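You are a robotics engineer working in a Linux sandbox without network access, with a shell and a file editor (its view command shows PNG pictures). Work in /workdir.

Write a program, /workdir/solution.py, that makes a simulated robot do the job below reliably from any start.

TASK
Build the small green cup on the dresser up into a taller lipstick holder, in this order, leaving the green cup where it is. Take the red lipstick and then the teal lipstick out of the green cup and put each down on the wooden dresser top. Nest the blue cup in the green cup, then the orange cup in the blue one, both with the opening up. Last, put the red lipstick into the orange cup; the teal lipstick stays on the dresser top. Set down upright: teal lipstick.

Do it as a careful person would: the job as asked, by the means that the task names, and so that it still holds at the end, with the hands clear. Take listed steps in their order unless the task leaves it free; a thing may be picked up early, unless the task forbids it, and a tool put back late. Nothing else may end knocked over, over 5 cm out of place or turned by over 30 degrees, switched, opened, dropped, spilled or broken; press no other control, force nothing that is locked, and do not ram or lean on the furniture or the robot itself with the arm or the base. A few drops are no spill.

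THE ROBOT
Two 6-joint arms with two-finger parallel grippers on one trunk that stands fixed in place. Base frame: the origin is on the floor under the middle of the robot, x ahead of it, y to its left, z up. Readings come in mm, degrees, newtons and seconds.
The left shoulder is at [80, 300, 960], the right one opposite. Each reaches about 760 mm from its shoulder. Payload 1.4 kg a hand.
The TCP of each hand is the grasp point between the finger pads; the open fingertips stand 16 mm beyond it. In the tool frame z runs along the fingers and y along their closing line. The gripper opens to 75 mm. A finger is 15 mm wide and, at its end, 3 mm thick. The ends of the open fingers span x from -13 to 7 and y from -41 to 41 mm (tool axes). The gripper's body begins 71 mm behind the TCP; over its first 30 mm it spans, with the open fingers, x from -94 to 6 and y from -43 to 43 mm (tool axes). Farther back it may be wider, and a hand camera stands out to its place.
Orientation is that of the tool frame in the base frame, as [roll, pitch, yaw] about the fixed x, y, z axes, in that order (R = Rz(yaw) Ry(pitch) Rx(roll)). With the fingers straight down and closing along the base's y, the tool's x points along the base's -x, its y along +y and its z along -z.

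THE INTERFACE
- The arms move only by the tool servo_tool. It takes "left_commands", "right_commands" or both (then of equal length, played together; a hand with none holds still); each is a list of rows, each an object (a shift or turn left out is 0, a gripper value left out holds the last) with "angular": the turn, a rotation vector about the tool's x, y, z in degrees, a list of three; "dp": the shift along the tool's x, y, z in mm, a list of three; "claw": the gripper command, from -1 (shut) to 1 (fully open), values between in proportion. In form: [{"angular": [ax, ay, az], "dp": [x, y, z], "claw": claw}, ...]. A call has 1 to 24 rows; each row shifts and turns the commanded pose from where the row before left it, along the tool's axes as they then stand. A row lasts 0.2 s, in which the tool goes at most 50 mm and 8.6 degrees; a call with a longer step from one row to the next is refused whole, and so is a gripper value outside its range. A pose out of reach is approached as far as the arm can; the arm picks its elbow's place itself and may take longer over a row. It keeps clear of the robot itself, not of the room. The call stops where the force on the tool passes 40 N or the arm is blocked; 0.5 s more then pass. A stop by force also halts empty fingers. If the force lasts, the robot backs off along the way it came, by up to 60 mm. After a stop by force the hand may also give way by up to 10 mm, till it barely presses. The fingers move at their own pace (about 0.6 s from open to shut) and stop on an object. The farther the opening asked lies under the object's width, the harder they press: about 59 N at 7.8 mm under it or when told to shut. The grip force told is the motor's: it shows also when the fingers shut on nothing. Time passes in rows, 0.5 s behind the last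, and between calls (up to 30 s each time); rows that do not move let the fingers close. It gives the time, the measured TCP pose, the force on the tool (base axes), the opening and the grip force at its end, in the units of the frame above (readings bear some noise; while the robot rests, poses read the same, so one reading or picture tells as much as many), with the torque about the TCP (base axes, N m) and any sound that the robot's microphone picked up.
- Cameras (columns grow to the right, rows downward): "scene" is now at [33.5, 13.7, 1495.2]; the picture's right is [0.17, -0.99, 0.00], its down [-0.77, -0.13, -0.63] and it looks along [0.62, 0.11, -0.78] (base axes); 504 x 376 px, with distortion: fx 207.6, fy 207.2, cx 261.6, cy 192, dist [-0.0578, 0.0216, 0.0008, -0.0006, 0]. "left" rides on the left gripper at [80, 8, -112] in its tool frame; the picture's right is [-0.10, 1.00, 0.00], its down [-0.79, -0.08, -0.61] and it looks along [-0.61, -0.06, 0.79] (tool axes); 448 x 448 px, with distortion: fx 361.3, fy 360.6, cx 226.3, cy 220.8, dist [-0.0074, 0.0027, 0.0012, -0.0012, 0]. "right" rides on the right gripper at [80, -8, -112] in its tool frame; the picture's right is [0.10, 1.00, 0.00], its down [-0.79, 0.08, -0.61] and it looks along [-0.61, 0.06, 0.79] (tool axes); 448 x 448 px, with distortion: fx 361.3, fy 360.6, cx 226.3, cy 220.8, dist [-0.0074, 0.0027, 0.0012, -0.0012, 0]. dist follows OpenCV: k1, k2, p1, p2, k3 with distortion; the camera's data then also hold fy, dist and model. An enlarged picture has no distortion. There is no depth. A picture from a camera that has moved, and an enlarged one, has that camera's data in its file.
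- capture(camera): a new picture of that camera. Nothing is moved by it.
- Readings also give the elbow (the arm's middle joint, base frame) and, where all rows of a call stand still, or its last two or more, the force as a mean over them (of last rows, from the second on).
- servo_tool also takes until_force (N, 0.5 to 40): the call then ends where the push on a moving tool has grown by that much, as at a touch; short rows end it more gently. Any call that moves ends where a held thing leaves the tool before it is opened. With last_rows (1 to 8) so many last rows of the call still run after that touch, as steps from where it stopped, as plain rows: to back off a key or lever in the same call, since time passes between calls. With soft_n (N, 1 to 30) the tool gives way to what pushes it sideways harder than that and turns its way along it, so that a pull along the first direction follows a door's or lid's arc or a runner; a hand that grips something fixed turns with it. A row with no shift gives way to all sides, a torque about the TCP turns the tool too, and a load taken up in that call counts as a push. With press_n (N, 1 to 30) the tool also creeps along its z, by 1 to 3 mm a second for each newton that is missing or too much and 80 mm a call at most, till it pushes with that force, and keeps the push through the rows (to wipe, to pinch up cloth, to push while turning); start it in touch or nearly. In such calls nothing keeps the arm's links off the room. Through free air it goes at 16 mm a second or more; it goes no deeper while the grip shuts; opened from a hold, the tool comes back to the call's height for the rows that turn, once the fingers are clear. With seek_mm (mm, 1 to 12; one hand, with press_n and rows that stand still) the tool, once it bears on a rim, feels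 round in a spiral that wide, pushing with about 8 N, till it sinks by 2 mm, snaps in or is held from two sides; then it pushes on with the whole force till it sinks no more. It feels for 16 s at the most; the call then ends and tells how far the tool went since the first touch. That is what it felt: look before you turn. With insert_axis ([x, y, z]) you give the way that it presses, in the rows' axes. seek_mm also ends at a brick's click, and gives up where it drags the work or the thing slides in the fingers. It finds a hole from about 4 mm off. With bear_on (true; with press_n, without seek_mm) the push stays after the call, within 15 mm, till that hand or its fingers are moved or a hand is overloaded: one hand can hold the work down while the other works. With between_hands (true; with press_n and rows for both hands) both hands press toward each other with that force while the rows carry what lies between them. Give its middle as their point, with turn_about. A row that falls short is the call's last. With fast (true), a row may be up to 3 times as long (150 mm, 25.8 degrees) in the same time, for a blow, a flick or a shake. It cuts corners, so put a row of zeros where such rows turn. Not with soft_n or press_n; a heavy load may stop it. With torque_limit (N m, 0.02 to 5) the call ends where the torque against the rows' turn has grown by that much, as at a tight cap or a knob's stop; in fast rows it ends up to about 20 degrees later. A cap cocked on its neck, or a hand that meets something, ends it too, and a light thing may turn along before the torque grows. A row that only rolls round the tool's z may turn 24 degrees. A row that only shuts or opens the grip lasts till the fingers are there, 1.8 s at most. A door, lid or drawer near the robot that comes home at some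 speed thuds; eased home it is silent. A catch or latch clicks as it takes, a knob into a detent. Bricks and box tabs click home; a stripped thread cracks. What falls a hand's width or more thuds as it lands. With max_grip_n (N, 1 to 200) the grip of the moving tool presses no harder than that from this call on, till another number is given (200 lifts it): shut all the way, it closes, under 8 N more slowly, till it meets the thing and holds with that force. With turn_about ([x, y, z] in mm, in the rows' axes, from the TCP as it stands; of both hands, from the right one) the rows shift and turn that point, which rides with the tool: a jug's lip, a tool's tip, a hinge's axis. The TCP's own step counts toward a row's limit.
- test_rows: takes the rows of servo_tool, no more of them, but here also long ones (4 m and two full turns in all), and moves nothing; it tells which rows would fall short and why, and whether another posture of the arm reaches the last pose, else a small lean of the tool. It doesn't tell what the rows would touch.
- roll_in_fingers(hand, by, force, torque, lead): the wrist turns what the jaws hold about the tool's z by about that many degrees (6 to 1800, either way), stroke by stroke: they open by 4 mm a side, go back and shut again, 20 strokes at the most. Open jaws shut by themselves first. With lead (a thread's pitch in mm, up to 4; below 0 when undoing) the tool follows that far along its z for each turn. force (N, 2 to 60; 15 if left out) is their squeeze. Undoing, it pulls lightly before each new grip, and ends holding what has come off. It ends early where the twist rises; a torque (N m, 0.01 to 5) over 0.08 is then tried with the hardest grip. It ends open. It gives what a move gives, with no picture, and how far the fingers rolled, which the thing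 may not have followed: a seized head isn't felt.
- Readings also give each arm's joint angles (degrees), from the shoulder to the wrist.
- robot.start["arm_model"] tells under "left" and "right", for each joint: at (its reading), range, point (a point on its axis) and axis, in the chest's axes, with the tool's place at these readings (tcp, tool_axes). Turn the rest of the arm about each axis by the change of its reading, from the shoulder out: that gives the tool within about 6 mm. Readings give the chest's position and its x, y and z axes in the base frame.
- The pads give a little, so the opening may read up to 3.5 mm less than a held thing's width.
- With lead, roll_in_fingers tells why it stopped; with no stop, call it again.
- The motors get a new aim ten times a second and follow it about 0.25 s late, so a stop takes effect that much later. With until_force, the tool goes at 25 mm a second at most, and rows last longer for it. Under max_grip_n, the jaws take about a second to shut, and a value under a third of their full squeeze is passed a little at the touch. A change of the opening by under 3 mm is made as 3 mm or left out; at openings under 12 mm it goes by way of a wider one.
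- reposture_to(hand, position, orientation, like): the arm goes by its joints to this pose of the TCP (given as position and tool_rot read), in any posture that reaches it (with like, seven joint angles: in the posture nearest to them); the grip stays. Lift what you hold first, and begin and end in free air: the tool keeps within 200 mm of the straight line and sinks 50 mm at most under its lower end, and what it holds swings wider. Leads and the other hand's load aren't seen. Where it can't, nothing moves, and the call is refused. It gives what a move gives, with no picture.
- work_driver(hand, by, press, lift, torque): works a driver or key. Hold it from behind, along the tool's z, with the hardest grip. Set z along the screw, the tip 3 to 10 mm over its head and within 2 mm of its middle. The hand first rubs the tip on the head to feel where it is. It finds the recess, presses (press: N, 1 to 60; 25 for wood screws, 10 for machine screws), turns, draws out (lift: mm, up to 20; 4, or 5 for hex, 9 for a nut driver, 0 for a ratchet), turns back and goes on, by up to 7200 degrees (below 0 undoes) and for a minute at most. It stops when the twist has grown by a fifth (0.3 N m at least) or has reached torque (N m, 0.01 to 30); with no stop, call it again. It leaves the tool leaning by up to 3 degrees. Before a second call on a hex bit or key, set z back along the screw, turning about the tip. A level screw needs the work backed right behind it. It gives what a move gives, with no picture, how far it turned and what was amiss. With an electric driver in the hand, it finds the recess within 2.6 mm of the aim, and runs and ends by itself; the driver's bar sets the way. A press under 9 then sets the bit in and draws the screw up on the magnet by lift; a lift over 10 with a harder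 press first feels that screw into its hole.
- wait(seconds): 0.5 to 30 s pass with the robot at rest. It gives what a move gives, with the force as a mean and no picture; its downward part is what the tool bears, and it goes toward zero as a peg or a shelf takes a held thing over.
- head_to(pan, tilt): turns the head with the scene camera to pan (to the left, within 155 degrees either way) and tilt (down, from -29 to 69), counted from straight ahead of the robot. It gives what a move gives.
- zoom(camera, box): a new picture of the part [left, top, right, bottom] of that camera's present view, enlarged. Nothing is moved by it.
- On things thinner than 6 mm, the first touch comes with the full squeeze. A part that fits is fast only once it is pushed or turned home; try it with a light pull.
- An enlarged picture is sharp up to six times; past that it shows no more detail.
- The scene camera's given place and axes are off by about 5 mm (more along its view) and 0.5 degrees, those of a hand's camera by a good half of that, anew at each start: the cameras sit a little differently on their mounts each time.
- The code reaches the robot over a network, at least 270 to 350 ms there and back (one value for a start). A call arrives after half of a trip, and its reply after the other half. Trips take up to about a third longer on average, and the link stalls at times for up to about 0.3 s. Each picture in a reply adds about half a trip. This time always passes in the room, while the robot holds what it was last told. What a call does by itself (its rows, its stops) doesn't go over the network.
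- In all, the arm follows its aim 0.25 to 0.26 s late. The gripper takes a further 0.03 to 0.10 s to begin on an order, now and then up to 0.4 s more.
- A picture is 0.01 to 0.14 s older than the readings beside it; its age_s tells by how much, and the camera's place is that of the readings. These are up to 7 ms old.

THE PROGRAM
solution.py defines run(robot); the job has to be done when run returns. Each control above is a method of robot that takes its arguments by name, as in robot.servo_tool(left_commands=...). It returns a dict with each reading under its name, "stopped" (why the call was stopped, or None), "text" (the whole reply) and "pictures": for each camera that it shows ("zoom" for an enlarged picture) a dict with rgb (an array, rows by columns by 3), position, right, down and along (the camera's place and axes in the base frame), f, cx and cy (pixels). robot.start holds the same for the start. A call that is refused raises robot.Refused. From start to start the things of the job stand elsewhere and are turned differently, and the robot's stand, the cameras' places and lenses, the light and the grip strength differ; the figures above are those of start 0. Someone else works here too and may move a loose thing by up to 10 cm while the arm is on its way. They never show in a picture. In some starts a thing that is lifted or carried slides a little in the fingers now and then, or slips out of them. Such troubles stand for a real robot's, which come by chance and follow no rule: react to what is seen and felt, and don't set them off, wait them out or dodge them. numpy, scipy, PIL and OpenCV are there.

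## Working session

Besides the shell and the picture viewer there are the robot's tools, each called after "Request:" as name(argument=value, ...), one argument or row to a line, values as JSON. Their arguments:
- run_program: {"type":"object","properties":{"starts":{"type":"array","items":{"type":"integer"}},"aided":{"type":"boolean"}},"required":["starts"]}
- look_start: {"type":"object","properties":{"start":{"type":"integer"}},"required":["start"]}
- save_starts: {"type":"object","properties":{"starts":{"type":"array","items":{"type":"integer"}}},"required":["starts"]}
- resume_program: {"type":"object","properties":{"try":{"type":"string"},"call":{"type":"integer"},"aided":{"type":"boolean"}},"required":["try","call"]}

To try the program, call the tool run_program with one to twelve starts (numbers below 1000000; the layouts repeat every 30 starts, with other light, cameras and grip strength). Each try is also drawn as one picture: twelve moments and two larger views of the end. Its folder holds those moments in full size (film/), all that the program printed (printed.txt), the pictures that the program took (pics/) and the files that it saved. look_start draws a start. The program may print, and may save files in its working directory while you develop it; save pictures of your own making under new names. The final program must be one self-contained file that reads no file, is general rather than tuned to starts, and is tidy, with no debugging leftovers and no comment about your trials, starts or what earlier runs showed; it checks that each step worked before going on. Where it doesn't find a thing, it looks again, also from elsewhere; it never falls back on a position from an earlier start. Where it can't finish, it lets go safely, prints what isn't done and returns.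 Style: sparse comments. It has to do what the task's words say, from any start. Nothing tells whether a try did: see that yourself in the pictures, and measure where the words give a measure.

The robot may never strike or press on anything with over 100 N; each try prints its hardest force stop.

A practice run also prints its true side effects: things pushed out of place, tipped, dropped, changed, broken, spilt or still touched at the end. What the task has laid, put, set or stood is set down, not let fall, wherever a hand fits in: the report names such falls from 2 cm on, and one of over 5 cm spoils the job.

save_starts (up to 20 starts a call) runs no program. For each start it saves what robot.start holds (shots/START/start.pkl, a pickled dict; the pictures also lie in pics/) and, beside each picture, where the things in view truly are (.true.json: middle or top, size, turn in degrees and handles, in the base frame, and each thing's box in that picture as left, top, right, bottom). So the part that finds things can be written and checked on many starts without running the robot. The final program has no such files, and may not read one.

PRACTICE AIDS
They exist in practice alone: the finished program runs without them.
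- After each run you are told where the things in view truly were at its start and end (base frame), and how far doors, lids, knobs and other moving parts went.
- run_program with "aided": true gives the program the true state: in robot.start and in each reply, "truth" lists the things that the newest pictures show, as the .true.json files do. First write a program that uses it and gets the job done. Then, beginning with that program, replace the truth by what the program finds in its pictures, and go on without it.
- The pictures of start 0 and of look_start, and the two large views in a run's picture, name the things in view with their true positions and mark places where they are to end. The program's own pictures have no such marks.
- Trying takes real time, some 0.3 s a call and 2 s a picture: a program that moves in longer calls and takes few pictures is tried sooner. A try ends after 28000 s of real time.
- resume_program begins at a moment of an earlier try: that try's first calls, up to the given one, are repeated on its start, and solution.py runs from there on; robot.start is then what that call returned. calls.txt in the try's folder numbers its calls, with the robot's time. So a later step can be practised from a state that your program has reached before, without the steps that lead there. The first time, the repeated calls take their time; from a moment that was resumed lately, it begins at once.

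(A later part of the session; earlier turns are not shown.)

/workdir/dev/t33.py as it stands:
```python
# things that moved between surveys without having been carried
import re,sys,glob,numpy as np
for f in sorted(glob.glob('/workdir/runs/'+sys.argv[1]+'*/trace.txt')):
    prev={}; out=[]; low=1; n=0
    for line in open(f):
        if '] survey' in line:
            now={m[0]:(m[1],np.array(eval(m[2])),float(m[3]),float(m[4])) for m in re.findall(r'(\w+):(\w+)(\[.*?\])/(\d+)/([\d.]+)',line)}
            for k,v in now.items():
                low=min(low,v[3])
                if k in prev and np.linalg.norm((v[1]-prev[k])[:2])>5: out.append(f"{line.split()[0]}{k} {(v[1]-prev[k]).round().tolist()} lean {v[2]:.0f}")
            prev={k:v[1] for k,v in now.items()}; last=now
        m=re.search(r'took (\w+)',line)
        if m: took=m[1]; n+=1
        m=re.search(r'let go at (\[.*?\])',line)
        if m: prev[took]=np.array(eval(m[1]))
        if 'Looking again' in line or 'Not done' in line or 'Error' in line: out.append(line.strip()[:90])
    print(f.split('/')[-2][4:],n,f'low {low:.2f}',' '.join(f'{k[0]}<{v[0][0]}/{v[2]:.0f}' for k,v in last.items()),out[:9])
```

Request:
run_program(
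  starts=[6006,3009,3013,6022,6025,6027,6028,6018],
)

```text
start 6006: the program ran to its end; ended at 284 s after 162 calls; force stops 0; side effects: none; picture: runs/018_start6006/film.png
truly, at the start (base frame, mm): dressing counter top [580.0, -100.0, 840.0], turned -90.0 degrees; dosing cup middle [529.0, 188.0, 870.0], turned 64.0 degrees; stacking cup middle [534.0, 69.0, 865.0], turned -29.0 degrees; stacking cup middle [605.0, -187.0, 865.0], turned -81.0 degrees; hairbrush middle [560.0, -348.0, 854.0], turned -10.0 degrees; face cloth middle [580.0, 371.0, 846.0], its own corners [[496.0, 427.0, 843.0], [496.0, 423.0, 849.0], [673.0, 399.0, 849.0], [673.0, 403.0, 843.0]], 53% lying open; lid middle [540.0, 79.0, 897.0], turned -29.0 degrees; lid middle [528.0, 59.0, 897.0], turned -29.0 degrees; face cloth middle [580.0, 581.0, 846.0], its own corners [[484.0, 613.0, 843.0], [485.0, 610.0, 849.0], [662.0, 633.0, 849.0], [661.0, 636.0, 843.0]], 53% lying open; dresser left top drawer middle [674.0, 467.0, 723.0], slid to 0.0 (shut 0.0, open 335.0); hair dryer middle [807.0, -238.0, 876.0], turned -90.0 degrees; dresser middle top drawer middle [674.0, -100.0, 723.0], slid to 0.0 (shut 0.0, open 335.0); bottle steriliser middle [797.0, 291.0, 945.0], turned -102.0 degrees; hot towel cabinet door middle [689.0, 578.0, 981.0], turned to 0.0 degrees (shut 0.0, open 110.0); bottle steriliser lid middle [798.0, 290.0, 1058.0], turned to -0.0 degrees (shut 0.0, open 100.0); dresser left second drawer middle [672.0, 467.0, 577.0], slid to 0.0 (shut 0.0, open 335.0)
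truly, at the end (base frame, mm): lipstick middle [529.0, 64.0, 940.0], turned 26.0 degrees; dressing counter top [580.0, -100.0, 840.0], turned -90.0 degrees; lipstick middle [649.0, -17.0, 874.0], turned -44.0 degrees; dosing cup middle [533.0, 66.0, 894.0], turned 56.0 degrees; stacking cup middle [533.0, 66.0, 865.0], turned -28.0 degrees; stacking cup middle [532.0, 65.0, 925.0], turned -49.0 degrees; hairbrush middle [560.0, -348.0, 854.0], turned -10.0 degrees; face cloth middle [580.0, 371.0, 846.0], its own corners [[496.0, 427.0, 843.0], [496.0, 423.0, 849.0], [673.0, 399.0, 849.0], [673.0, 403.0, 843.0]], 53% lying open; lid middle [529.0, 63.0, 957.0], turned 26.0 degrees; face cloth middle [580.0, 581.0, 846.0], its own corners [[484.0, 613.0, 843.0], [485.0, 610.0, 849.0], [662.0, 633.0, 849.0], [661.0, 636.0, 843.0]], 53% lying open
truly, parts that move: dresser left top drawer slides from 0 (shut) to 335 (open) mm: 0 at the start, 0 to 0 on the way, 0 at the end; dresser middle top drawer slides from 0 (shut) to 335 (open) mm: 0 at the start, 0 to 0 on the way, 0 at the end; hot towel cabinet door turns from 0 (shut) to 110 (open) degrees: 0 at the start, 0 to 0 on the way, 0 at the end; bottle steriliser lid turns from 0 (shut) to 100 (open) degrees: -0 at the start, -0 to -0 on the way, -0 at the end; dresser left second drawer slides from 0 (shut) to 335 (open) mm: 0 at the start, 0 to 0 on the way, 0 at the end; steriliser button slides from 0 (shut) to 3 (open) mm: -0 at the start, -0 to -0 on the way, -0 at the end; hot towel cabinet switch turns from 0 (shut) to 18 (open) degrees: -0 at the start, -0 to -0 on the way, -0 at the end; hair dryer switch turns from 0 (shut) to 18 (open) degrees: -0 at the start, -0 to -0 on the way, -0 at the end

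start 3009: the program ran to its end; ended at 273 s after 146 calls; force stops 0; side effects: none; picture: runs/018_start3009/film.png
truly, at the start (base frame, mm): dressing counter top [630.0, -150.0, 840.0], turned -90.0 degrees; dosing cup middle [604.0, 215.0, 870.0], turned -118.0 degrees; stacking cup middle [647.0, 5.0, 865.0], turned 167.0 degrees; stacking cup middle [554.0, -212.0, 865.0], turned 174.0 degrees; hairbrush middle [610.0, -398.0, 854.0], turned -10.0 degrees; face cloth middle [630.0, 321.0, 846.0], its own corners [[546.0, 377.0, 843.0], [546.0, 373.0, 849.0], [723.0, 349.0, 849.0], [723.0, 353.0, 843.0]], 53% lying open; face cloth middle [630.0, 531.0, 846.0], its own corners [[534.0, 563.0, 843.0], [535.0, 560.0, 849.0], [712.0, 583.0, 849.0], [711.0, 586.0, 843.0]], 53% lying open; lid middle [649.0, 16.0, 897.0], turned 167.0 degrees; dresser left top drawer middle [724.0, 417.0, 723.0], slid to 0.0 (shut 0.0, open 335.0); lid middle [644.0, -6.0, 897.0], turned 167.0 degrees; dresser middle top drawer middle [724.0, -150.0, 723.0], slid to 0.0 (shut 0.0, open 335.0); hot towel cabinet door middle [739.0, 528.0, 981.0], turned to 0.0 degrees (shut 0.0, open 110.0); hair dryer middle [857.0, -288.0, 876.0], turned -90.0 degrees
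truly, at the end (base frame, mm): lipstick middle [641.0, 6.0, 947.0], turned 139.0 degrees; dressing counter top [630.0, -150.0, 840.0], turned -90.0 degrees; lipstick middle [706.0, 96.0, 874.0], turned 175.0 degrees; dosing cup middle [644.0, 6.0, 894.0], turned -155.0 degrees; stacking cup middle [645.0, 6.0, 865.0], turned 169.0 degrees; stacking cup middle [642.0, 6.0, 932.0], turned -170.0 degrees; hairbrush middle [610.0, -398.0, 854.0], turned -10.0 degrees; face cloth middle [630.0, 321.0, 846.0], its own corners [[546.0, 377.0, 843.0], [546.0, 373.0, 849.0], [723.0, 349.0, 849.0], [723.0, 353.0, 843.0]], 53% lying open; face cloth middle [630.0, 531.0, 846.0], its own corners [[534.0, 563.0, 843.0], [535.0, 560.0, 849.0], [712.0, 583.0, 849.0], [711.0, 586.0, 843.0]], 53% lying open
truly, parts that move: dresser left top drawer slides from 0 (shut) to 335 (open) mm: 0 at the start, 0 to 0 on the way, 0 at the end; dresser middle top drawer slides from 0 (shut) to 335 (open) mm: 0 at the start, 0 to 0 on the way, 0 at the end; hot towel cabinet door turns from 0 (shut) to 110 (open) degrees: 0 at the start, 0 to 0 on the way, 0 at the end; bottle steriliser lid turns from 0 (shut) to 100 (open) degrees: -0 at the start, -0 to -0 on the way, -0 at the end; dresser middle second drawer slides from 0 (shut) to 335 (open) mm: 0 at the start, 0 to 0 on the way, 0 at the end; bottle warmer button slides from 0 (shut) to 3 (open) mm: -0 at the start, -0 to -0 on the way, -0 at the end; steriliser button slides from 0 (shut) to 3 (open) mm: -0 at the start, -0 to -0 on the way, -0 at the end; hot towel cabinet switch turns from 0 (shut) to 18 (open) degrees: -0 at the start, -0 to -0 on the way, -0 at the end

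start 3013: the program ran to its end; ended at 270 s after 141 calls; force stops 0; side effects: none; picture: runs/018_start3013/film.png
truly, at the start (base frame, mm): dressing counter top [630.0, -100.0, 840.0], turned -90.0 degrees; dosing cup middle [679.0, 233.0, 870.0], turned -97.0 degrees; stacking cup middle [688.0, -8.0, 865.0], turned 19.0 degrees; stacking cup middle [596.0, -197.0, 865.0], turned 5.0 degrees; hairbrush middle [610.0, -348.0, 854.0], turned -10.0 degrees; face cloth middle [630.0, 371.0, 846.0], its own corners [[546.0, 427.0, 843.0], [546.0, 423.0, 849.0], [723.0, 399.0, 849.0], [723.0, 403.0, 843.0]], 53% lying open; face cloth middle [630.0, 581.0, 846.0], its own corners [[534.0, 613.0, 843.0], [535.0, 610.0, 849.0], [712.0, 633.0, 849.0], [711.0, 636.0, 843.0]], 53% lying open; dresser left top drawer middle [724.0, 467.0, 723.0], slid to 0.0 (shut 0.0, open 335.0); lid middle [692.0, -19.0, 897.0], turned 19.0 degrees; lid middle [684.0, 3.0, 897.0], turned 19.0 degrees; dresser middle top drawer middle [724.0, -100.0, 723.0], slid to 0.0 (shut 0.0, open 335.0); hair dryer middle [857.0, -238.0, 876.0], turned -90.0 degrees; bottle steriliser middle [847.0, 291.0, 945.0], turned -102.0 degrees
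truly, at the end (base frame, mm): dressing counter top [630.0, -100.0, 840.0], turned -90.0 degrees; lipstick middle [722.0, -123.0, 874.0], turned -1.0 degrees; dosing cup middle [685.0, -10.0, 894.0], turned -119.0 degrees; stacking cup middle [686.0, -10.0, 865.0], turned 20.0 degrees; stacking cup middle [684.0, -11.0, 924.0], turned 23.0 degrees; hairbrush middle [610.0, -348.0, 854.0], turned -10.0 degrees; face cloth middle [630.0, 371.0, 846.0], its own corners [[546.0, 427.0, 843.0], [546.0, 423.0, 849.0], [723.0, 399.0, 849.0], [723.0, 403.0, 843.0]], 53% lying open; face cloth middle [630.0, 581.0, 846.0], its own corners [[534.0, 613.0, 843.0], [535.0, 610.0, 849.0], [712.0, 633.0, 849.0], [711.0, 636.0, 843.0]], 53% lying open
truly, parts that move: dresser left top drawer slides from 0 (shut) to 335 (open) mm: 0 at the start, 0 to 0 on the way, 0 at the end; dresser middle top drawer slides from 0 (shut) to 335 (open) mm: 0 at the start, 0 to 0 on the way, 0 at the end; bottle steriliser lid turns from 0 (shut) to 100 (open) degrees: -0 at the start, -0 to -0 on the way, -0 at the end; bottle warmer button slides from 0 (shut) to 3 (open) mm: -0 at the start, -0 to -0 on the way, -0 at the end; dresser middle second drawer slides from 0 (shut) to 335 (open) mm: 0 at the start, 0 to 0 on the way, 0 at the end; hot towel cabinet door turns from 0 (shut) to 110 (open) degrees: 0 at the start, 0 to 0 on the way, 0 at the end; steriliser button slides from 0 (shut) to 3 (open) mm: -0 at the start, -0 to -0 on the way, -0 at the end; hair dryer switch turns from 0 (shut) to 18 (open) degrees: -0 at the start, -0 to -0 on the way, -0 at the end

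start 6022: the program ran to its end; ended at 271 s after 155 calls; force stops 0; side effects: none; picture: runs/018_start6022/film.png
truly, at the start (base frame, mm): dressing counter top [580.0, -150.0, 840.0], turned -90.0 degrees; dosing cup middle [572.0, 193.0, 870.0], turned 151.0 degrees; stacking cup middle [575.0, -27.0, 865.0], turned -12.0 degrees; stacking cup middle [516.0, -209.0, 865.0], turned -101.0 degrees; hairbrush middle [560.0, -398.0, 854.0], turned -10.0 degrees; face cloth middle [580.0, 321.0, 846.0], its own corners [[496.0, 377.0, 843.0], [496.0, 373.0, 849.0], [673.0, 349.0, 849.0], [673.0, 353.0, 843.0]], 53% lying open; face cloth middle [580.0, 531.0, 846.0], its own corners [[484.0, 563.0, 843.0], [485.0, 560.0, 849.0], [662.0, 583.0, 849.0], [661.0, 586.0, 843.0]], 53% lying open; lid middle [573.0, -38.0, 897.0], turned -12.0 degrees; lid middle [577.0, -16.0, 897.0], turned -12.0 degrees; dresser left top drawer middle [674.0, 417.0, 723.0], slid to 0.0 (shut 0.0, open 335.0); dresser middle top drawer middle [674.0, -150.0, 723.0], slid to 0.0 (shut 0.0, open 335.0); hair dryer middle [807.0, -288.0, 876.0], turned -90.0 degrees; hot towel cabinet door middle [689.0, 528.0, 981.0], turned to 0.0 degrees (shut 0.0, open 110.0); bottle steriliser middle [797.0, 241.0, 945.0], turned -102.0 degrees; dresser left second drawer middle [672.0, 417.0, 577.0], slid to 0.0 (shut 0.0, open 335.0); dresser middle second drawer middle [672.0, -150.0, 577.0], slid to 0.0 (shut 0.0, open 335.0)
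truly, at the end (base frame, mm): lipstick middle [573.0, -31.0, 940.0], turned 27.0 degrees; dressing counter top [580.0, -150.0, 840.0], turned -90.0 degrees; lipstick middle [672.0, -125.0, 874.0], turned -35.0 degrees; dosing cup middle [573.0, -28.0, 894.0], turned 129.0 degrees; stacking cup middle [574.0, -28.0, 865.0], turned -12.0 degrees; stacking cup middle [573.0, -29.0, 925.0], turned -86.0 degrees; hairbrush middle [560.0, -398.0, 854.0], turned -10.0 degrees; face cloth middle [580.0, 321.0, 846.0], its own corners [[496.0, 377.0, 843.0], [496.0, 373.0, 849.0], [673.0, 349.0, 849.0], [673.0, 353.0, 843.0]], 53% lying open; face cloth middle [580.0, 531.0, 846.0], its own corners [[484.0, 563.0, 843.0], [485.0, 560.0, 849.0], [662.0, 583.0, 849.0], [661.0, 586.0, 843.0]], 53% lying open; lid middle [573.0, -31.0, 957.0], turned 27.0 degrees; hot towel cabinet switch middle [696.0, 420.0, 867.0], turned to -0.0 degrees (shut 0.0, open 18.0); lid middle [672.0, -125.0, 891.0], turned -35.0 degrees; hot towel cabinet door middle [689.0, 528.0, 981.0], turned to 0.0 degrees (shut 0.0, open 110.0); dresser left top drawer middle [674.0, 417.0, 723.0], slid to 0.0 (shut 0.0, open 335.0)
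truly, parts that move: dresser left top drawer slides from 0 (shut) to 335 (open) mm: 0 at the start, 0 to 0 on the way, 0 at the end; dresser middle top drawer slides from 0 (shut) to 335 (open) mm: 0 at the start, 0 to 0 on the way, 0 at the end; hot towel cabinet door turns from 0 (shut) to 110 (open) degrees: 0 at the start, 0 to 0 on the way, 0 at the end; dresser left second drawer slides from 0 (shut) to 335 (open) mm: 0 at the start, 0 to 0 on the way, 0 at the end; dresser middle second drawer slides from 0 (shut) to 335 (open) mm: 0 at the start, 0 to 0 on the way, 0 at the end; hot towel cabinet switch turns from 0 (shut) to 18 (open) degrees: -0 at the start, -0 to -0 on the way, -0 at the end; steriliser button slides from 0 (shut) to 3 (open) mm: -0 at the start, -0 to -0 on the way, -0 at the end; bottle steriliser lid turns from 0 (shut) to 100 (open) degrees: -0 at the start, -0 to -0 on the way, -0 at the end

start 6025: the program ran to its end; ended at 312 s after 175 calls; force stops 0; side effects: none; picture: runs/018_start6025/film.png
truly, at the start (base frame, mm): dressing counter top [530.0, -100.0, 840.0], turned -90.0 degrees; dosing cup middle [548.0, 197.0, 870.0], turned -33.0 degrees; stacking cup middle [501.0, 102.0, 865.0], turned -3.0 degrees; stacking cup middle [494.0, -155.0, 865.0], turned 93.0 degrees; hairbrush middle [510.0, -348.0, 854.0], turned -10.0 degrees; face cloth middle [530.0, 371.0, 846.0], its own corners [[446.0, 427.0, 843.0], [446.0, 423.0, 849.0], [623.0, 399.0, 849.0], [623.0, 403.0, 843.0]], 53% lying open; lid middle [502.0, 114.0, 897.0], turned -3.0 degrees; lid middle [500.0, 90.0, 897.0], turned -3.0 degrees; face cloth middle [530.0, 581.0, 846.0], its own corners [[434.0, 613.0, 843.0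], [435.0, 610.0, 849.0], [612.0, 633.0, 849.0], [611.0, 636.0, 843.0]], 53% lying open; dresser left top drawer middle [624.0, 467.0, 723.0], slid to 0.0 (shut 0.0, open 335.0); hair dryer middle [757.0, -238.0, 876.0], turned -90.0 degrees; dresser middle top drawer middle [624.0, -100.0, 723.0], slid to 0.0 (shut 0.0, open 335.0); bottle steriliser middle [747.0, 291.0, 945.0], turned -102.0 degrees; hair dryer switch middle [764.0, -190.0, 877.0], turned to -0.0 degrees (shut 0.0, open 18.0); hot towel cabinet door middle [639.0, 578.0, 981.0], turned to 0.0 degrees (shut 0.0, open 110.0); bottle steriliser lid middle [748.0, 290.0, 1058.0], turned to -0.0 degrees (shut 0.0, open 100.0)
truly, at the end (base frame, mm): dressing counter top [530.0, -100.0, 840.0], turned -90.0 degrees; lipstick middle [601.0, -51.0, 874.0], turned -25.0 degrees; dosing cup middle [503.0, 106.0, 894.0], turned -49.0 degrees; stacking cup middle [504.0, 106.0, 865.0], turned -3.0 degrees; stacking cup middle [502.0, 106.0, 932.0], turned 115.0 degrees; hairbrush middle [510.0, -348.0, 854.0], turned -10.0 degrees; face cloth middle [530.0, 371.0, 846.0], its own corners [[446.0, 427.0, 843.0], [446.0, 423.0, 849.0], [623.0, 399.0, 849.0], [623.0, 403.0, 843.0]], 53% lying open; lid middle [498.0, 104.0, 964.0], turned 50.0 degrees; face cloth middle [530.0, 581.0, 846.0], its own corners [[434.0, 613.0, 843.0], [435.0, 610.0, 849.0], [612.0, 633.0, 849.0], [611.0, 636.0, 843.0]], 53% lying open; hot towel cabinet switch middle [646.0, 470.0, 867.0], turned to -0.0 degrees (shut 0.0, open 18.0); hot towel cabinet door middle [639.0, 578.0, 981.0], turned to 0.0 degrees (shut 0.0, open 110.0); dresser left top drawer middle [624.0, 467.0, 723.0], slid to 0.0 (shut 0.0, open 335.0); clip-in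 hair piece middle [522.0, -703.0, 841.0], its own corners [[487.0, -590.0, 841.0], [480.0, -811.0, 841.0], [550.0, -816.0, 842.0], [557.0, -595.0, 841.0]], 100% lying open; lid middle [601.0, -51.0, 891.0], turned -25.0 degrees; hair dryer middle [757.0, -238.0, 876.0], turned -90.0 degrees; bottle steriliser middle [747.0, 291.0, 945.0], turned -102.0 degrees
truly, parts that move: dresser left top drawer slides from 0 (shut) to 335 (open) mm: 0 at the start, 0 to 0 on the way, 0 at the end; dresser middle top drawer slides from 0 (shut) to 335 (open) mm: 0 at the start, 0 to 0 on the way, 0 at the end; hair dryer switch turns from 0 (shut) to 18 (open) degrees: -0 at the start, -0 to -0 on the way, -0 at the end; hot towel cabinet door turns from 0 (shut) to 110 (open) degrees: 0 at the start, 0 to 0 on the way, 0 at the end; bottle steriliser lid turns from 0 (shut) to 100 (open) degrees: -0 at the start, -0 to -0 on the way, -0 at the end; straightener arm turns from 0 (shut) to 8 (open) degrees: -0 at the start, -0 to -0 on the way, -0 at the end; hot towel cabinet switch turns from 0 (shut) to 18 (open) degrees: -0 at the start, -0 to -0 on the way, -0 at the end; steriliser button slides from 0 (shut) to 3 (open) mm: -0 at the start, -0 to -0 on the way, -0 at the end
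111 Looking again: something does not stand where it did.

start 6027: the program ran to its end; ended at 301 s after 186 calls; force stops 0; side effects: none; picture: runs/018_start6027/film.png
truly, at the start (base frame, mm): dressing counter top [580.0, -100.0, 840.0], turned -90.0 degrees; dosing cup middle [601.0, 148.0, 870.0], turned 43.0 degrees; stacking cup middle [618.0, 50.0, 865.0], turned 23.0 degrees; stacking cup middle [552.0, -88.0, 865.0], turned 90.0 degrees; hairbrush middle [560.0, -348.0, 854.0], turned -10.0 degrees; face cloth middle [580.0, 371.0, 846.0], its own corners [[496.0, 427.0, 843.0], [496.0, 423.0, 849.0], [673.0, 399.0, 849.0], [673.0, 403.0, 843.0]], 53% lying open; lid middle [613.0, 61.0, 897.0], turned 23.0 degrees; face cloth middle [580.0, 581.0, 846.0], its own corners [[484.0, 613.0, 843.0], [485.0, 610.0, 849.0], [662.0, 633.0, 849.0], [661.0, 636.0, 843.0]], 53% lying open; hot towel cabinet switch middle [696.0, 470.0, 867.0], turned to -0.0 degrees (shut 0.0, open 18.0); lid middle [623.0, 39.0, 897.0], turned 23.0 degrees; dresser left top drawer middle [674.0, 467.0, 723.0], slid to 0.0 (shut 0.0, open 335.0); hair dryer middle [807.0, -238.0, 876.0], turned -90.0 degrees; dresser middle top drawer middle [674.0, -100.0, 723.0], slid to 0.0 (shut 0.0, open 335.0); bottle steriliser middle [797.0, 291.0, 945.0], turned -102.0 degrees; hot towel cabinet door middle [689.0, 578.0, 981.0], turned to 0.0 degrees (shut 0.0, open 110.0); bottle steriliser lid middle [798.0, 290.0, 1058.0], turned to -0.0 degrees (shut 0.0, open 100.0)
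truly, at the end (base frame, mm): dressing counter top [580.0, -100.0, 840.0], turned -90.0 degrees; lipstick middle [631.0, -99.0, 874.0], turned 2.0 degrees; dosing cup middle [617.0, 49.0, 894.0], turned 38.0 degrees; stacking cup middle [618.0, 49.0, 865.0], turned 25.0 degrees; stacking cup middle [617.0, 50.0, 925.0], turned 108.0 degrees; hairbrush middle [560.0, -348.0, 854.0], turned -10.0 degrees; face cloth middle [580.0, 371.0, 846.0], its own corners [[496.0, 427.0, 843.0], [496.0, 423.0, 849.0], [673.0, 399.0, 849.0], [673.0, 403.0, 843.0]], 53% lying open; face cloth middle [580.0, 581.0, 846.0], its own corners [[484.0, 613.0, 843.0], [485.0, 610.0, 849.0], [662.0, 633.0, 849.0], [661.0, 636.0, 843.0]], 53% lying open; lid middle [631.0, -99.0, 891.0], turned 2.0 degrees; hot towel cabinet switch middle [696.0, 470.0, 867.0], turned to -0.0 degrees (shut 0.0, open 18.0); lid middle [616.0, 51.0, 957.0], turned 47.0 degrees; hot towel cabinet door middle [689.0, 578.0, 981.0], turned to 0.0 degrees (shut 0.0, open 110.0); dresser left top drawer middle [674.0, 467.0, 723.0], slid to 0.0 (shut 0.0, open 335.0)
truly, parts that move: hot towel cabinet switch turns from 0 (shut) to 18 (open) degrees: -0 at the start, -0 to -0 on the way, -0 at the end; dresser left top drawer slides from 0 (shut) to 335 (open) mm: 0 at the start, 0 to 0 on the way, 0 at the end; dresser middle top drawer slides from 0 (shut) to 335 (open) mm: 0 at the start, 0 to 0 on the way, 0 at the end; hot towel cabinet door turns from 0 (shut) to 110 (open) degrees: 0 at the start, 0 to 0 on the way, 0 at the end; bottle steriliser lid turns from 0 (shut) to 100 (open) degrees: -0 at the start, -0 to -0 on the way, -0 at the end; steriliser button slides from 0 (shut) to 3 (open) mm: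 -0 at the start, -0 to -0 on the way, -0 at the end; bottle warmer button slides from 0 (shut) to 3 (open) mm: -0 at the start, -0 to -0 on the way, -0 at the end; hair dryer switch turns from 0 (shut) to 18 (open) degrees: -0 at the start, -0 to -0 on the way, -0 at the end
51 Looking again: something does not stand where it did.

start 6028: the program ran to its end; ended at 276 s after 158 calls; force stops 0; side effects: none; picture: runs/018_start6028/film.png
truly, at the start (base frame, mm): dressing counter top [630.0, -150.0, 840.0], turned -90.0 degrees; dosing cup middle [561.0, 27.0, 870.0], turned 26.0 degrees; stacking cup middle [669.0, -44.0, 865.0], turned 116.0 degrees; stacking cup middle [585.0, -137.0, 865.0], turned 16.0 degrees; hairbrush middle [610.0, -398.0, 854.0], turned -10.0 degrees; face cloth middle [630.0, 321.0, 846.0], its own corners [[546.0, 377.0, 843.0], [546.0, 373.0, 849.0], [723.0, 349.0, 849.0], [723.0, 353.0, 843.0]], 53% lying open; face cloth middle [630.0, 531.0, 846.0], its own corners [[534.0, 563.0, 843.0], [535.0, 560.0, 849.0], [712.0, 583.0, 849.0], [711.0, 586.0, 843.0]], 53% lying open; lid middle [659.0, -49.0, 897.0], turned 116.0 degrees; dresser left top drawer middle [724.0, 417.0, 723.0], slid to 0.0 (shut 0.0, open 335.0); lid middle [679.0, -39.0, 897.0], turned 116.0 degrees; dresser middle top drawer middle [724.0, -150.0, 723.0], slid to 0.0 (shut 0.0, open 335.0); hair dryer middle [857.0, -288.0, 876.0], turned -90.0 degrees; hot towel cabinet door middle [739.0, 528.0, 981.0], turned to 0.0 degrees (shut 0.0, open 110.0)
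truly, at the end (base frame, mm): lipstick middle [663.0, -49.0, 940.0], turned 133.0 degrees; dressing counter top [630.0, -150.0, 840.0], turned -90.0 degrees; lipstick middle [617.0, 98.0, 874.0], turned 123.0 degrees; dosing cup middle [666.0, -46.0, 894.0], turned 29.0 degrees; stacking cup middle [666.0, -46.0, 865.0], turned 115.0 degrees; stacking cup middle [665.0, -47.0, 925.0], turned 28.0 degrees; hairbrush middle [610.0, -398.0, 854.0], turned -10.0 degrees; face cloth middle [630.0, 321.0, 846.0], its own corners [[546.0, 377.0, 843.0], [546.0, 373.0, 849.0], [723.0, 349.0, 849.0], [723.0, 353.0, 843.0]], 53% lying open; face cloth middle [630.0, 531.0, 846.0], its own corners [[534.0, 563.0, 843.0], [535.0, 560.0, 849.0], [712.0, 583.0, 849.0], [711.0, 586.0, 843.0]], 53% lying open; lid middle [617.0, 98.0, 891.0], turned 123.0 degrees
truly, parts that move: dresser left top drawer slides from 0 (shut) to 335 (open) mm: 0 at the start, 0 to 0 on the way, 0 at the end; dresser middle top drawer slides from 0 (shut) to 335 (open) mm: 0 at the start, 0 to 0 on the way, 0 at the end; hot towel cabinet door turns from 0 (shut) to 110 (open) degrees: 0 at the start, 0 to 0 on the way, 0 at the end; dresser middle second drawer slides from 0 (shut) to 335 (open) mm: 0 at the start, 0 to 0 on the way, 0 at the end; steriliser button slides from 0 (shut) to 3 (open) mm: -0 at the start, -0 to -0 on the way, -0 at the end; bottle steriliser lid turns from 0 (shut) to 100 (open) degrees: -0 at the start, -0 to -0 on the way, -0 at the end; bottle warmer button slides from 0 (shut) to 3 (open) mm: -0 at the start, -0 to -0 on the way, -0 at the end; hot towel cabinet switch turns from 0 (shut) to 18 (open) degrees: -0 at the start, -0 to -0 on the way, -0 at the end

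start 6018: the program ran to its end; ended at 277 s after 151 calls; force stops 0; side effects: none; picture: runs/018_start6018/film.png
truly, at the start (base frame, mm): dressing counter top [580.0, -100.0, 840.0], turned -90.0 degrees; dosing cup middle [604.0, 262.0, 870.0], turned -159.0 degrees; stacking cup middle [618.0, 15.0, 865.0], turned -34.0 degrees; stacking cup middle [622.0, -87.0, 865.0], turned 39.0 degrees; hairbrush middle [560.0, -348.0, 854.0], turned -10.0 degrees; face cloth middle [580.0, 371.0, 846.0], its own corners [[496.0, 427.0, 843.0], [496.0, 423.0, 849.0], [673.0, 399.0, 849.0], [673.0, 403.0, 843.0]], 53% lying open; face cloth middle [580.0, 581.0, 846.0], its own corners [[484.0, 613.0, 843.0], [485.0, 610.0, 849.0], [662.0, 633.0, 849.0], [661.0, 636.0, 843.0]], 53% lying open; hot towel cabinet switch middle [696.0, 470.0, 867.0], turned to -0.0 degrees (shut 0.0, open 18.0); lid middle [624.0, 25.0, 897.0], turned -34.0 degrees; dresser left top drawer middle [674.0, 467.0, 723.0], slid to 0.0 (shut 0.0, open 335.0); lid middle [612.0, 5.0, 897.0], turned -34.0 degrees; hair dryer middle [807.0, -238.0, 876.0], turned -90.0 degrees; dresser middle top drawer middle [674.0, -100.0, 723.0], slid to 0.0 (shut 0.0, open 335.0); bottle steriliser middle [797.0, 291.0, 945.0], turned -102.0 degrees; hot towel cabinet door middle [689.0, 578.0, 981.0], turned to 0.0 degrees (shut 0.0, open 110.0); bottle steriliser lid middle [798.0, 290.0, 1058.0], turned to -0.0 degrees (shut 0.0, open 100.0)
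truly, at the end (base frame, mm): lipstick middle [616.0, 13.0, 946.0], turned -34.0 degrees; dressing counter top [580.0, -100.0, 840.0], turned -90.0 degrees; lipstick middle [694.0, 109.0, 874.0], turned -18.0 degrees; dosing cup middle [617.0, 14.0, 895.0], turned 164.0 degrees; stacking cup middle [618.0, 14.0, 865.0], turned -34.0 degrees; stacking cup middle [616.0, 14.0, 930.0], turned 47.0 degrees; hairbrush middle [560.0, -348.0, 854.0], turned -10.0 degrees; face cloth middle [580.0, 371.0, 846.0], its own corners [[496.0, 427.0, 843.0], [496.0, 423.0, 849.0], [673.0, 399.0, 849.0], [673.0, 403.0, 843.0]], 53% lying open; face cloth middle [580.0, 581.0, 846.0], its own corners [[484.0, 613.0, 843.0], [485.0, 610.0, 849.0], [662.0, 633.0, 849.0], [661.0, 636.0, 843.0]], 53% lying open; hot towel cabinet switch middle [696.0, 470.0, 867.0], turned to -0.0 degrees (shut 0.0, open 18.0); hot towel cabinet door middle [689.0, 578.0, 981.0], turned to 0.0 degrees (shut 0.0, open 110.0)
truly, parts that move: hot towel cabinet switch turns from 0 (shut) to 18 (open) degrees: -0 at the start, -0 to -0 on the way, -0 at the end; dresser left top drawer slides from 0 (shut) to 335 (open) mm: 0 at the start, 0 to 0 on the way, 0 at the end; dresser middle top drawer slides from 0 (shut) to 335 (open) mm: 0 at the start, 0 to 0 on the way, 0 at the end; hot towel cabinet door turns from 0 (shut) to 110 (open) degrees: 0 at the start, 0 to 0 on the way, 0 at the end; bottle steriliser lid turns from 0 (shut) to 100 (open) degrees: -0 at the start, -0 to -0 on the way, -0 at the end; steriliser button slides from 0 (shut) to 3 (open) mm: -0 at the start, -0 to -0 on the way, -0 at the end; bottle warmer button slides from 0 (shut) to 3 (open) mm: -0 at the start, -0 to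 -0 on the way, -0 at the end; dresser middle second drawer slides from 0 (shut) to 335 (open) mm: 0 at the start, 0 to 0 on the way, 0 at the end
```

```bash
cd /workdir/dev; python3 t33.py 018; for r in ../runs/018_*; do echo $r; grep -E "lower of" $r/trace.txt | cut -c1-230; done; grep -B6 -A3 "Looking again" ../runs/018_start6025/trace.txt ../runs/018_start6027/trace.txt -h | cut -c1-260
```

```text
start3009 5 low 0.81 g<N/0 b<g/3 o<b/2 t<N/0 r<o/0 ['[67]teal [6.0, -2.0, 0.0] lean 0']
start3013 5 low 0.86 g<N/0 b<g/2 o<b/3 t<N/0 r<o/0 ['[36]red [6.0, 1.0, -0.0] lean 0', '[64]teal [3.0, 6.0, 0.0] lean 0']
start6006 5 low 0.83 g<N/1 b<g/2 o<b/2 t<N/0 r<o/0 ['[38]red [5.0, -3.0, -0.0] lean 0', '[75]teal [7.0, -0.0, 0.0] lean 0']
start6018 5 low 0.78 g<N/0 b<g/1 o<b/1 t<N/0 r<o/0 ['[67]teal [8.0, -3.0, -0.0] lean 0']
start6022 5 low 0.80 g<N/0 b<g/2 o<b/2 t<N/0 r<o/0 ['[39]red [8.0, -4.0, -0.0] lean 0', '[70]teal [10.0, 4.0, -0.0] lean 0']
start6025 4 low 0.80 g<N/0 b<g/2 o<b/2 t<N/0 r<o/0 ['Looking again: something does not stand where it did.', '[140]orange [8.0, 260.0, 67.0] lean 1']
start6027 5 low 0.78 g<N/0 b<g/1 o<b/1 t<N/0 r<o/0 ['[39]red [6.0, -1.0, -0.0] lean 0', 'Looking again: something does not stand where it did.']
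start6028 5 low 0.84 g<N/0 b<g/2 o<b/2 t<N/0 r<o/0 ['[66]teal [5.0, 2.0, 0.0] lean 0']
../runs/018_start3009
[30]     lower of 16.9: [-3.5, -7.0, -9.4, -9.3, -9.5, -9.5, -9.6, -9.2] middle [685.8, -99.9, 877.8] side [7.4, 1.8] lean 1.7 Fz [1.8, 2.1, 1.6, 1.6, 2.4, 3.1, 3.4, 0.2]
[60]     lower of 15.3: [-4.0, -4.5, -7.8, -9.0, -8.9, -9.2, -9.2, -8.8] middle [698.4, 93.8, 876.1] side [4.6, -2.1] lean 1.4 Fz [1.2, 1.9, 2.1, 1.0, 2.4, 3.0, 2.7, 0.2]
[85]     lower of 4.9: [-2.4, -5.2] middle [639.4, 4.1, 895.6] side [1.1, -0.6] lean 0.3 Fz [1.6, 1.9]
[115]     lower of 7.1: [-2.6, -6.8] middle [637.8, 3.5, 931.9] side [1.3, 0.0] lean 0.2 Fz [1.2, 1.2]
[141]     lower of 6.9: [-3.1, -6.2] middle [637.6, 5.1, 950.4] side [2.2, 1.4] lean 0.3 Fz [2.2, 2.1]
../runs/018_start3013
[29]     lower of 14.1: [-3.0, -6.4, -6.7, -7.0, -7.2, -7.3, -6.7] middle [624.2, 80.6, 877.1] side [5.2, -0.9] lean 1.1 Fz [-1.2, 0.7, 1.4, 1.7, 1.5, 3.3, 0.5]
[57]     lower of 15.7: [-3.5, -4.9, -8.7, -9.2, -9.3, -10.0, -10.1, -9.4] middle [727.3, -128.1, 875.9] side [4.1, 2.2] lean 1.0 Fz [1.1, 1.6, 1.1, 0.2, 2.0, 4.0, 2.3, 0.2]
[83]     lower of 4.6: [-0.5, -3.3, -5.6] middle [693.9, -10.4, 894.7] side [1.5, -1.5] lean 0.4 Fz [0.7, 1.3, 1.9]
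[110]     lower of 7.0: [-3.0, -6.5] middle [692.2, -10.7, 931.2] side [0.6, 0.3] lean 0.3 Fz [1.4, 1.3]
[136]     lower of 7.6: [-1.0, -5.6, -6.7] middle [691.3, -14.2, 943.3] side [2.0, -1.2] lean 0.9 Fz [3.2, 2.5, 1.2]
../runs/018_start6006
[31]     lower of 12.8: [-1.5, -4.5, -5.7, -6.3, -6.1, -6.2, -5.8] middle [624.9, 167.1, 876.7] side [7.6, -2.3] lean 1.2 Fz [1.1, 1.0, 2.5, 2.1, 2.5, 2.8, -0.8]
[67]     lower of 15.5: [-2.2, -7.4, -7.8, -8.1, -7.9, -8.4, -7.9] middle [653.3, -26.2, 877.2] side [5.1, -0.5] lean 0.8 Fz [1.3, 1.8, -0.2, 1.8, 3.5, 1.0, -0.1]
[100]     lower of 7.8: [-4.0, -7.3] middle [537.9, 57.7, 896.0] side [1.6, 0.5] lean 0.0 Fz [1.8, 1.6]
[129]     lower of 7.1: [-3.1, -6.4] middle [535.2, 54.9, 931.6] side [0.6, 0.3] lean 0.1 Fz [1.6, 2.1]
[156]     lower of 7.6: [-4.3, -7.8] middle [534.8, 54.7, 944.6] side [0.7, -0.7] lean 0.1 Fz [0.9, -0.3]
../runs/018_start6018
[29]     lower of 16.9: [-4.6, -8.9, -9.9, -10.2, -10.2, -10.0, -9.7] middle [547.9, 98.1, 876.8] side [3.5, 3.3] lean 1.0 Fz [1.6, 1.6, 1.1, 2.3, 3.3, 3.5, -1.1]
[59]     lower of 17.0: [-4.0, -4.4, -7.5, -10.0, -9.9, -10.1, -10.4, -9.9, -9.5] middle [686.8, 108.2, 877.0] side [7.7, -2.2] lean 2.0 Fz [2.0, 1.2, 2.1, 1.8, 2.0, 3.3, 2.9, 4.8, 0.3]
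[89]     lower of 4.2: [-2.4, -4.3] middle [611.7, 12.3, 895.5] side [1.8, -0.3] lean 0.1 Fz [1.1, 1.3]
[118]     lower of 7.4: [-2.3, -6.0, -8.0] middle [611.2, 12.4, 930.4] side [1.0, 0.2] lean 0.2 Fz [2.2, 1.3, 2.7]
[145]     lower of 7.1: [-2.9, -6.4] middle [610.6, 12.7, 950.2] side [1.1, 0.9] lean 0.1 Fz [0.9, 1.7]
../runs/018_start6022
[31]     lower of 11.0: [0.6, -1.4, -3.8, -4.7, -4.6, -4.9, -5.1, -4.3] middle [655.2, 62.6, 876.5] side [7.4, -3.6] lean 1.7 Fz [1.6, 2.6, 1.6, 0.9, 3.3, 3.2, 2.1, -0.1]
[61]     lower of 14.9: [-1.2, -3.4, -7.4, -9.6, -9.3, -9.2, -9.5, -9.2, -9.2] middle [671.5, -128.3, 875.0] side [7.8, 2.2] lean 1.8 Fz [1.1, 1.8, 1.7, 2.3, 2.3, 3.7, 3.1, 4.6, 0.7]
[90]     lower of 4.4: [-0.7, -4.4] middle [576.1, -27.7, 895.9] side [1.2, -0.9] lean 0.3 Fz [1.8, 1.3]
[123]     lower of 7.7: [-0.7, -3.7, -6.9] middle [576.4, -30.0, 931.7] side [2.0, 0.0] lean 0.3 Fz [1.9, 1.3, 1.9]
[149]     lower of 4.1: [0.2, -3.2] middle [574.8, -31.3, 945.1] side [0.9, -0.9] lean 0.3 Fz [2.2, 1.7]
../runs/018_start6025
[32]     lower of 10.3: [-1.5, -2.8, -3.1, -3.2, -3.5, -3.0] middle [577.1, 44.6, 877.2] side [7.1, -3.8] lean 1.4 Fz [1.7, 2.0, 2.6, 3.3, 3.7, -1.5]
[61]     lower of 13.8: [-4.4, -6.2, -7.8, -8.3, -8.3, -8.3, -8.3, -7.8] middle [594.2, -40.2, 875.5] side [7.8, 2.3] lean 1.1 Fz [1.0, 2.3, 1.8, 0.9, 1.7, 2.6, 3.0, -0.2]
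[95]     lower of 9.6: [-3.4, -6.5, -7.5, -10.0] middle [494.2, 115.1, 895.5] side [0.4, -0.2] lean 0.4 Fz [-1.0, -0.5, 0.8, 1.7]
[133]     lower of 6.9: [-1.4, -4.8, -4.9, -4.9, -5.2, -5.8, -5.3] middle [496.7, 116.2, 932.3] side [4.9, 3.0] lean 1.5 Fz [2.5, 0.9, 0.5, 1.1, 3.0, 2.7, -1.3]
[168]     lower of 5.5: [-2.7, -5.0] middle [494.2, 116.3, 950.8] side [1.0, 0.5] lean 0.2 Fz [1.9, 1.7]
../runs/018_start6027
[31]     lower of 14.3: [-2.0, -5.4, -6.7, -7.0, -6.9, -7.2, -6.8] middle [684.1, 153.4, 877.1] side [5.9, -1.9] lean 1.1 Fz [2.9, 1.9, 2.5, 1.9, 2.7, 3.4, -0.4]
[83]     lower of 14.4: [-4.8, -5.0, -5.8, -5.9, -5.9, -5.5] middle [623.2, -104.1, 878.5] side [2.4, -4.2] lean 1.1 Fz [0.7, 2.0, 1.5, 2.8, 2.5, 0.3]
[118]     lower of 8.7: [-2.3, -5.3, -8.1] middle [606.4, 48.5, 896.5] side [0.5, -0.6] lean 1.2 Fz [1.6, 2.0, 1.2]
[153]     lower of 7.1: [-2.8, -5.6, -9.2] middle [606.5, 48.7, 929.0] side [0.7, -0.5] lean 0.2 Fz [1.5, 2.0, 2.6]
[180]     lower of 6.6: [-2.9, -5.7] middle [605.9, 48.2, 945.3] side [0.0, -0.1] lean 0.1 Fz [2.0, 1.7]
../runs/018_start6028
[32]     lower of 15.7: [-3.1, -6.5, -8.1, -8.5, -8.7, -8.8, -8.8, -8.8] middle [700.9, -144.4, 876.7] side [7.7, 2.1] lean 1.6 Fz [1.6, 2.0, 1.6, 2.3, 2.7, 2.7, 2.9, -0.5]
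[59]     lower of 14.0: [-2.1, -5.3, -5.7, -5.4, -6.1, -6.1, -5.4] middle [607.6, 96.6, 878.2] side [4.5, 4.7] lean 1.1 Fz [2.3, 2.0, 2.4, 3.1, 3.2, 3.1, 1.0]
[91]     lower of 9.9: [-1.5, -6.1, -7.7, -11.1] middle [659.2, -47.2, 894.9] side [1.8, -0.8] lean 0.3 Fz [1.4, 1.1, 1.6, 2.6]
[126]     lower of 9.0: [-3.1, -7.2, -7.9, -10.7] middle [658.2, -48.6, 929.1] side [1.7, 0.9] lean 0.3 Fz [2.3, 1.7, 3.4, 2.1]
[151]     lower of 2.3: [0.3, -2.6] middle [656.2, -49.4, 944.1] side [1.6, 0.7] lean 0.1 Fz [2.7, 1.3]
[106]   look True [456.6, -154.8, 903.2] az 23 tilt 50 err [-8.6, 6.5, -6.5] sc [0.89] chi 0 n [179.0]
[107]     move 1 miss [-0.1, -0.5, -0.2] 0.1
[108]   look True [476.7, -147.9, 887.0] az 23 tilt 50 err [-8.6, 6.4, -6.7] sc [0.89] chi 0 n [178.0]
[110]     move 1 miss [-0.2, -0.2, -1.0] 0.1
[111]   look False [478.9, -147.0, 917.3] az 23 tilt 50 err [-8.4, 6.4, -6.7] sc [0.17] chi 0 n [27.0] held [12.3, -0.3, 19.6] lean 0.1 [0.79, 0.9, 0.13, 1.17]
  [111] take setback: something does not stand where it did 
Looking again: something does not stand where it did.
[113]     move 1 miss [0.1, -0.0, 0.2] 0.0
[117]     move 1 miss [-0.0, 0.6, -0.7] 0.3
[118]   look True [387.6, 100.4, 989.9] az 45 tilt 50 err [-4.2, 3.7, -8.8] sc [0.97, 0.94] chi 0 n [94.0, 135.0] held [12.0, -0.2, 19.9] lean 0.7 [0.94, 0.91, 0.06, 0.54]
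--
[46]   look True [604.9, 42.4, 911.0] az -22 tilt 65 err [-12.8, -0.4, -3.6] sc [0.93, 0.93] chi 0 n [90.0, 42.0]
[48]     move 1 miss [-0.8, 0.8, -6.2] 1.1
[49]   look None [598.5, 45.3, 972.8] az -23 tilt 70 err [-12.4, -0.5, -4.0] held [21.8, 0.0, 18.3] lean 4.8 [0.84, 0.93, 0.92, 1.24]
[49] took teal left [603.6, 42.2, 911.9] az -22 tilt 65 opening 20.4
[50]     move 2 miss [-1.0, -0.1, -1.5] 0.3
[51]   look False [641.9, -35.5, 932.7] az -30 tilt 66 err [-12.8, -0.9, -3.7] sc [0.48] chi 0 n [35.0] held [21.8, -0.0, 18.0] lean 0.1 [0.85, 0.92, 0.96, 1.23]
Looking again: something does not stand where it did.
[53]     move 1 miss [0.7, -0.5, 1.9] 0.4
[74]     move 1 miss [0.8, -0.4, 0.4] 0.4
[75]   look True [616.6, -92.3, 933.3] az -37 tilt 65 err [-10.6, 2.2, -4.9] sc [0.58] chi 0 n [44.0] held [22.0, 0.1, 17.6] lean 0.9 [0.91, 0.94, 1.16, 0.96]
```

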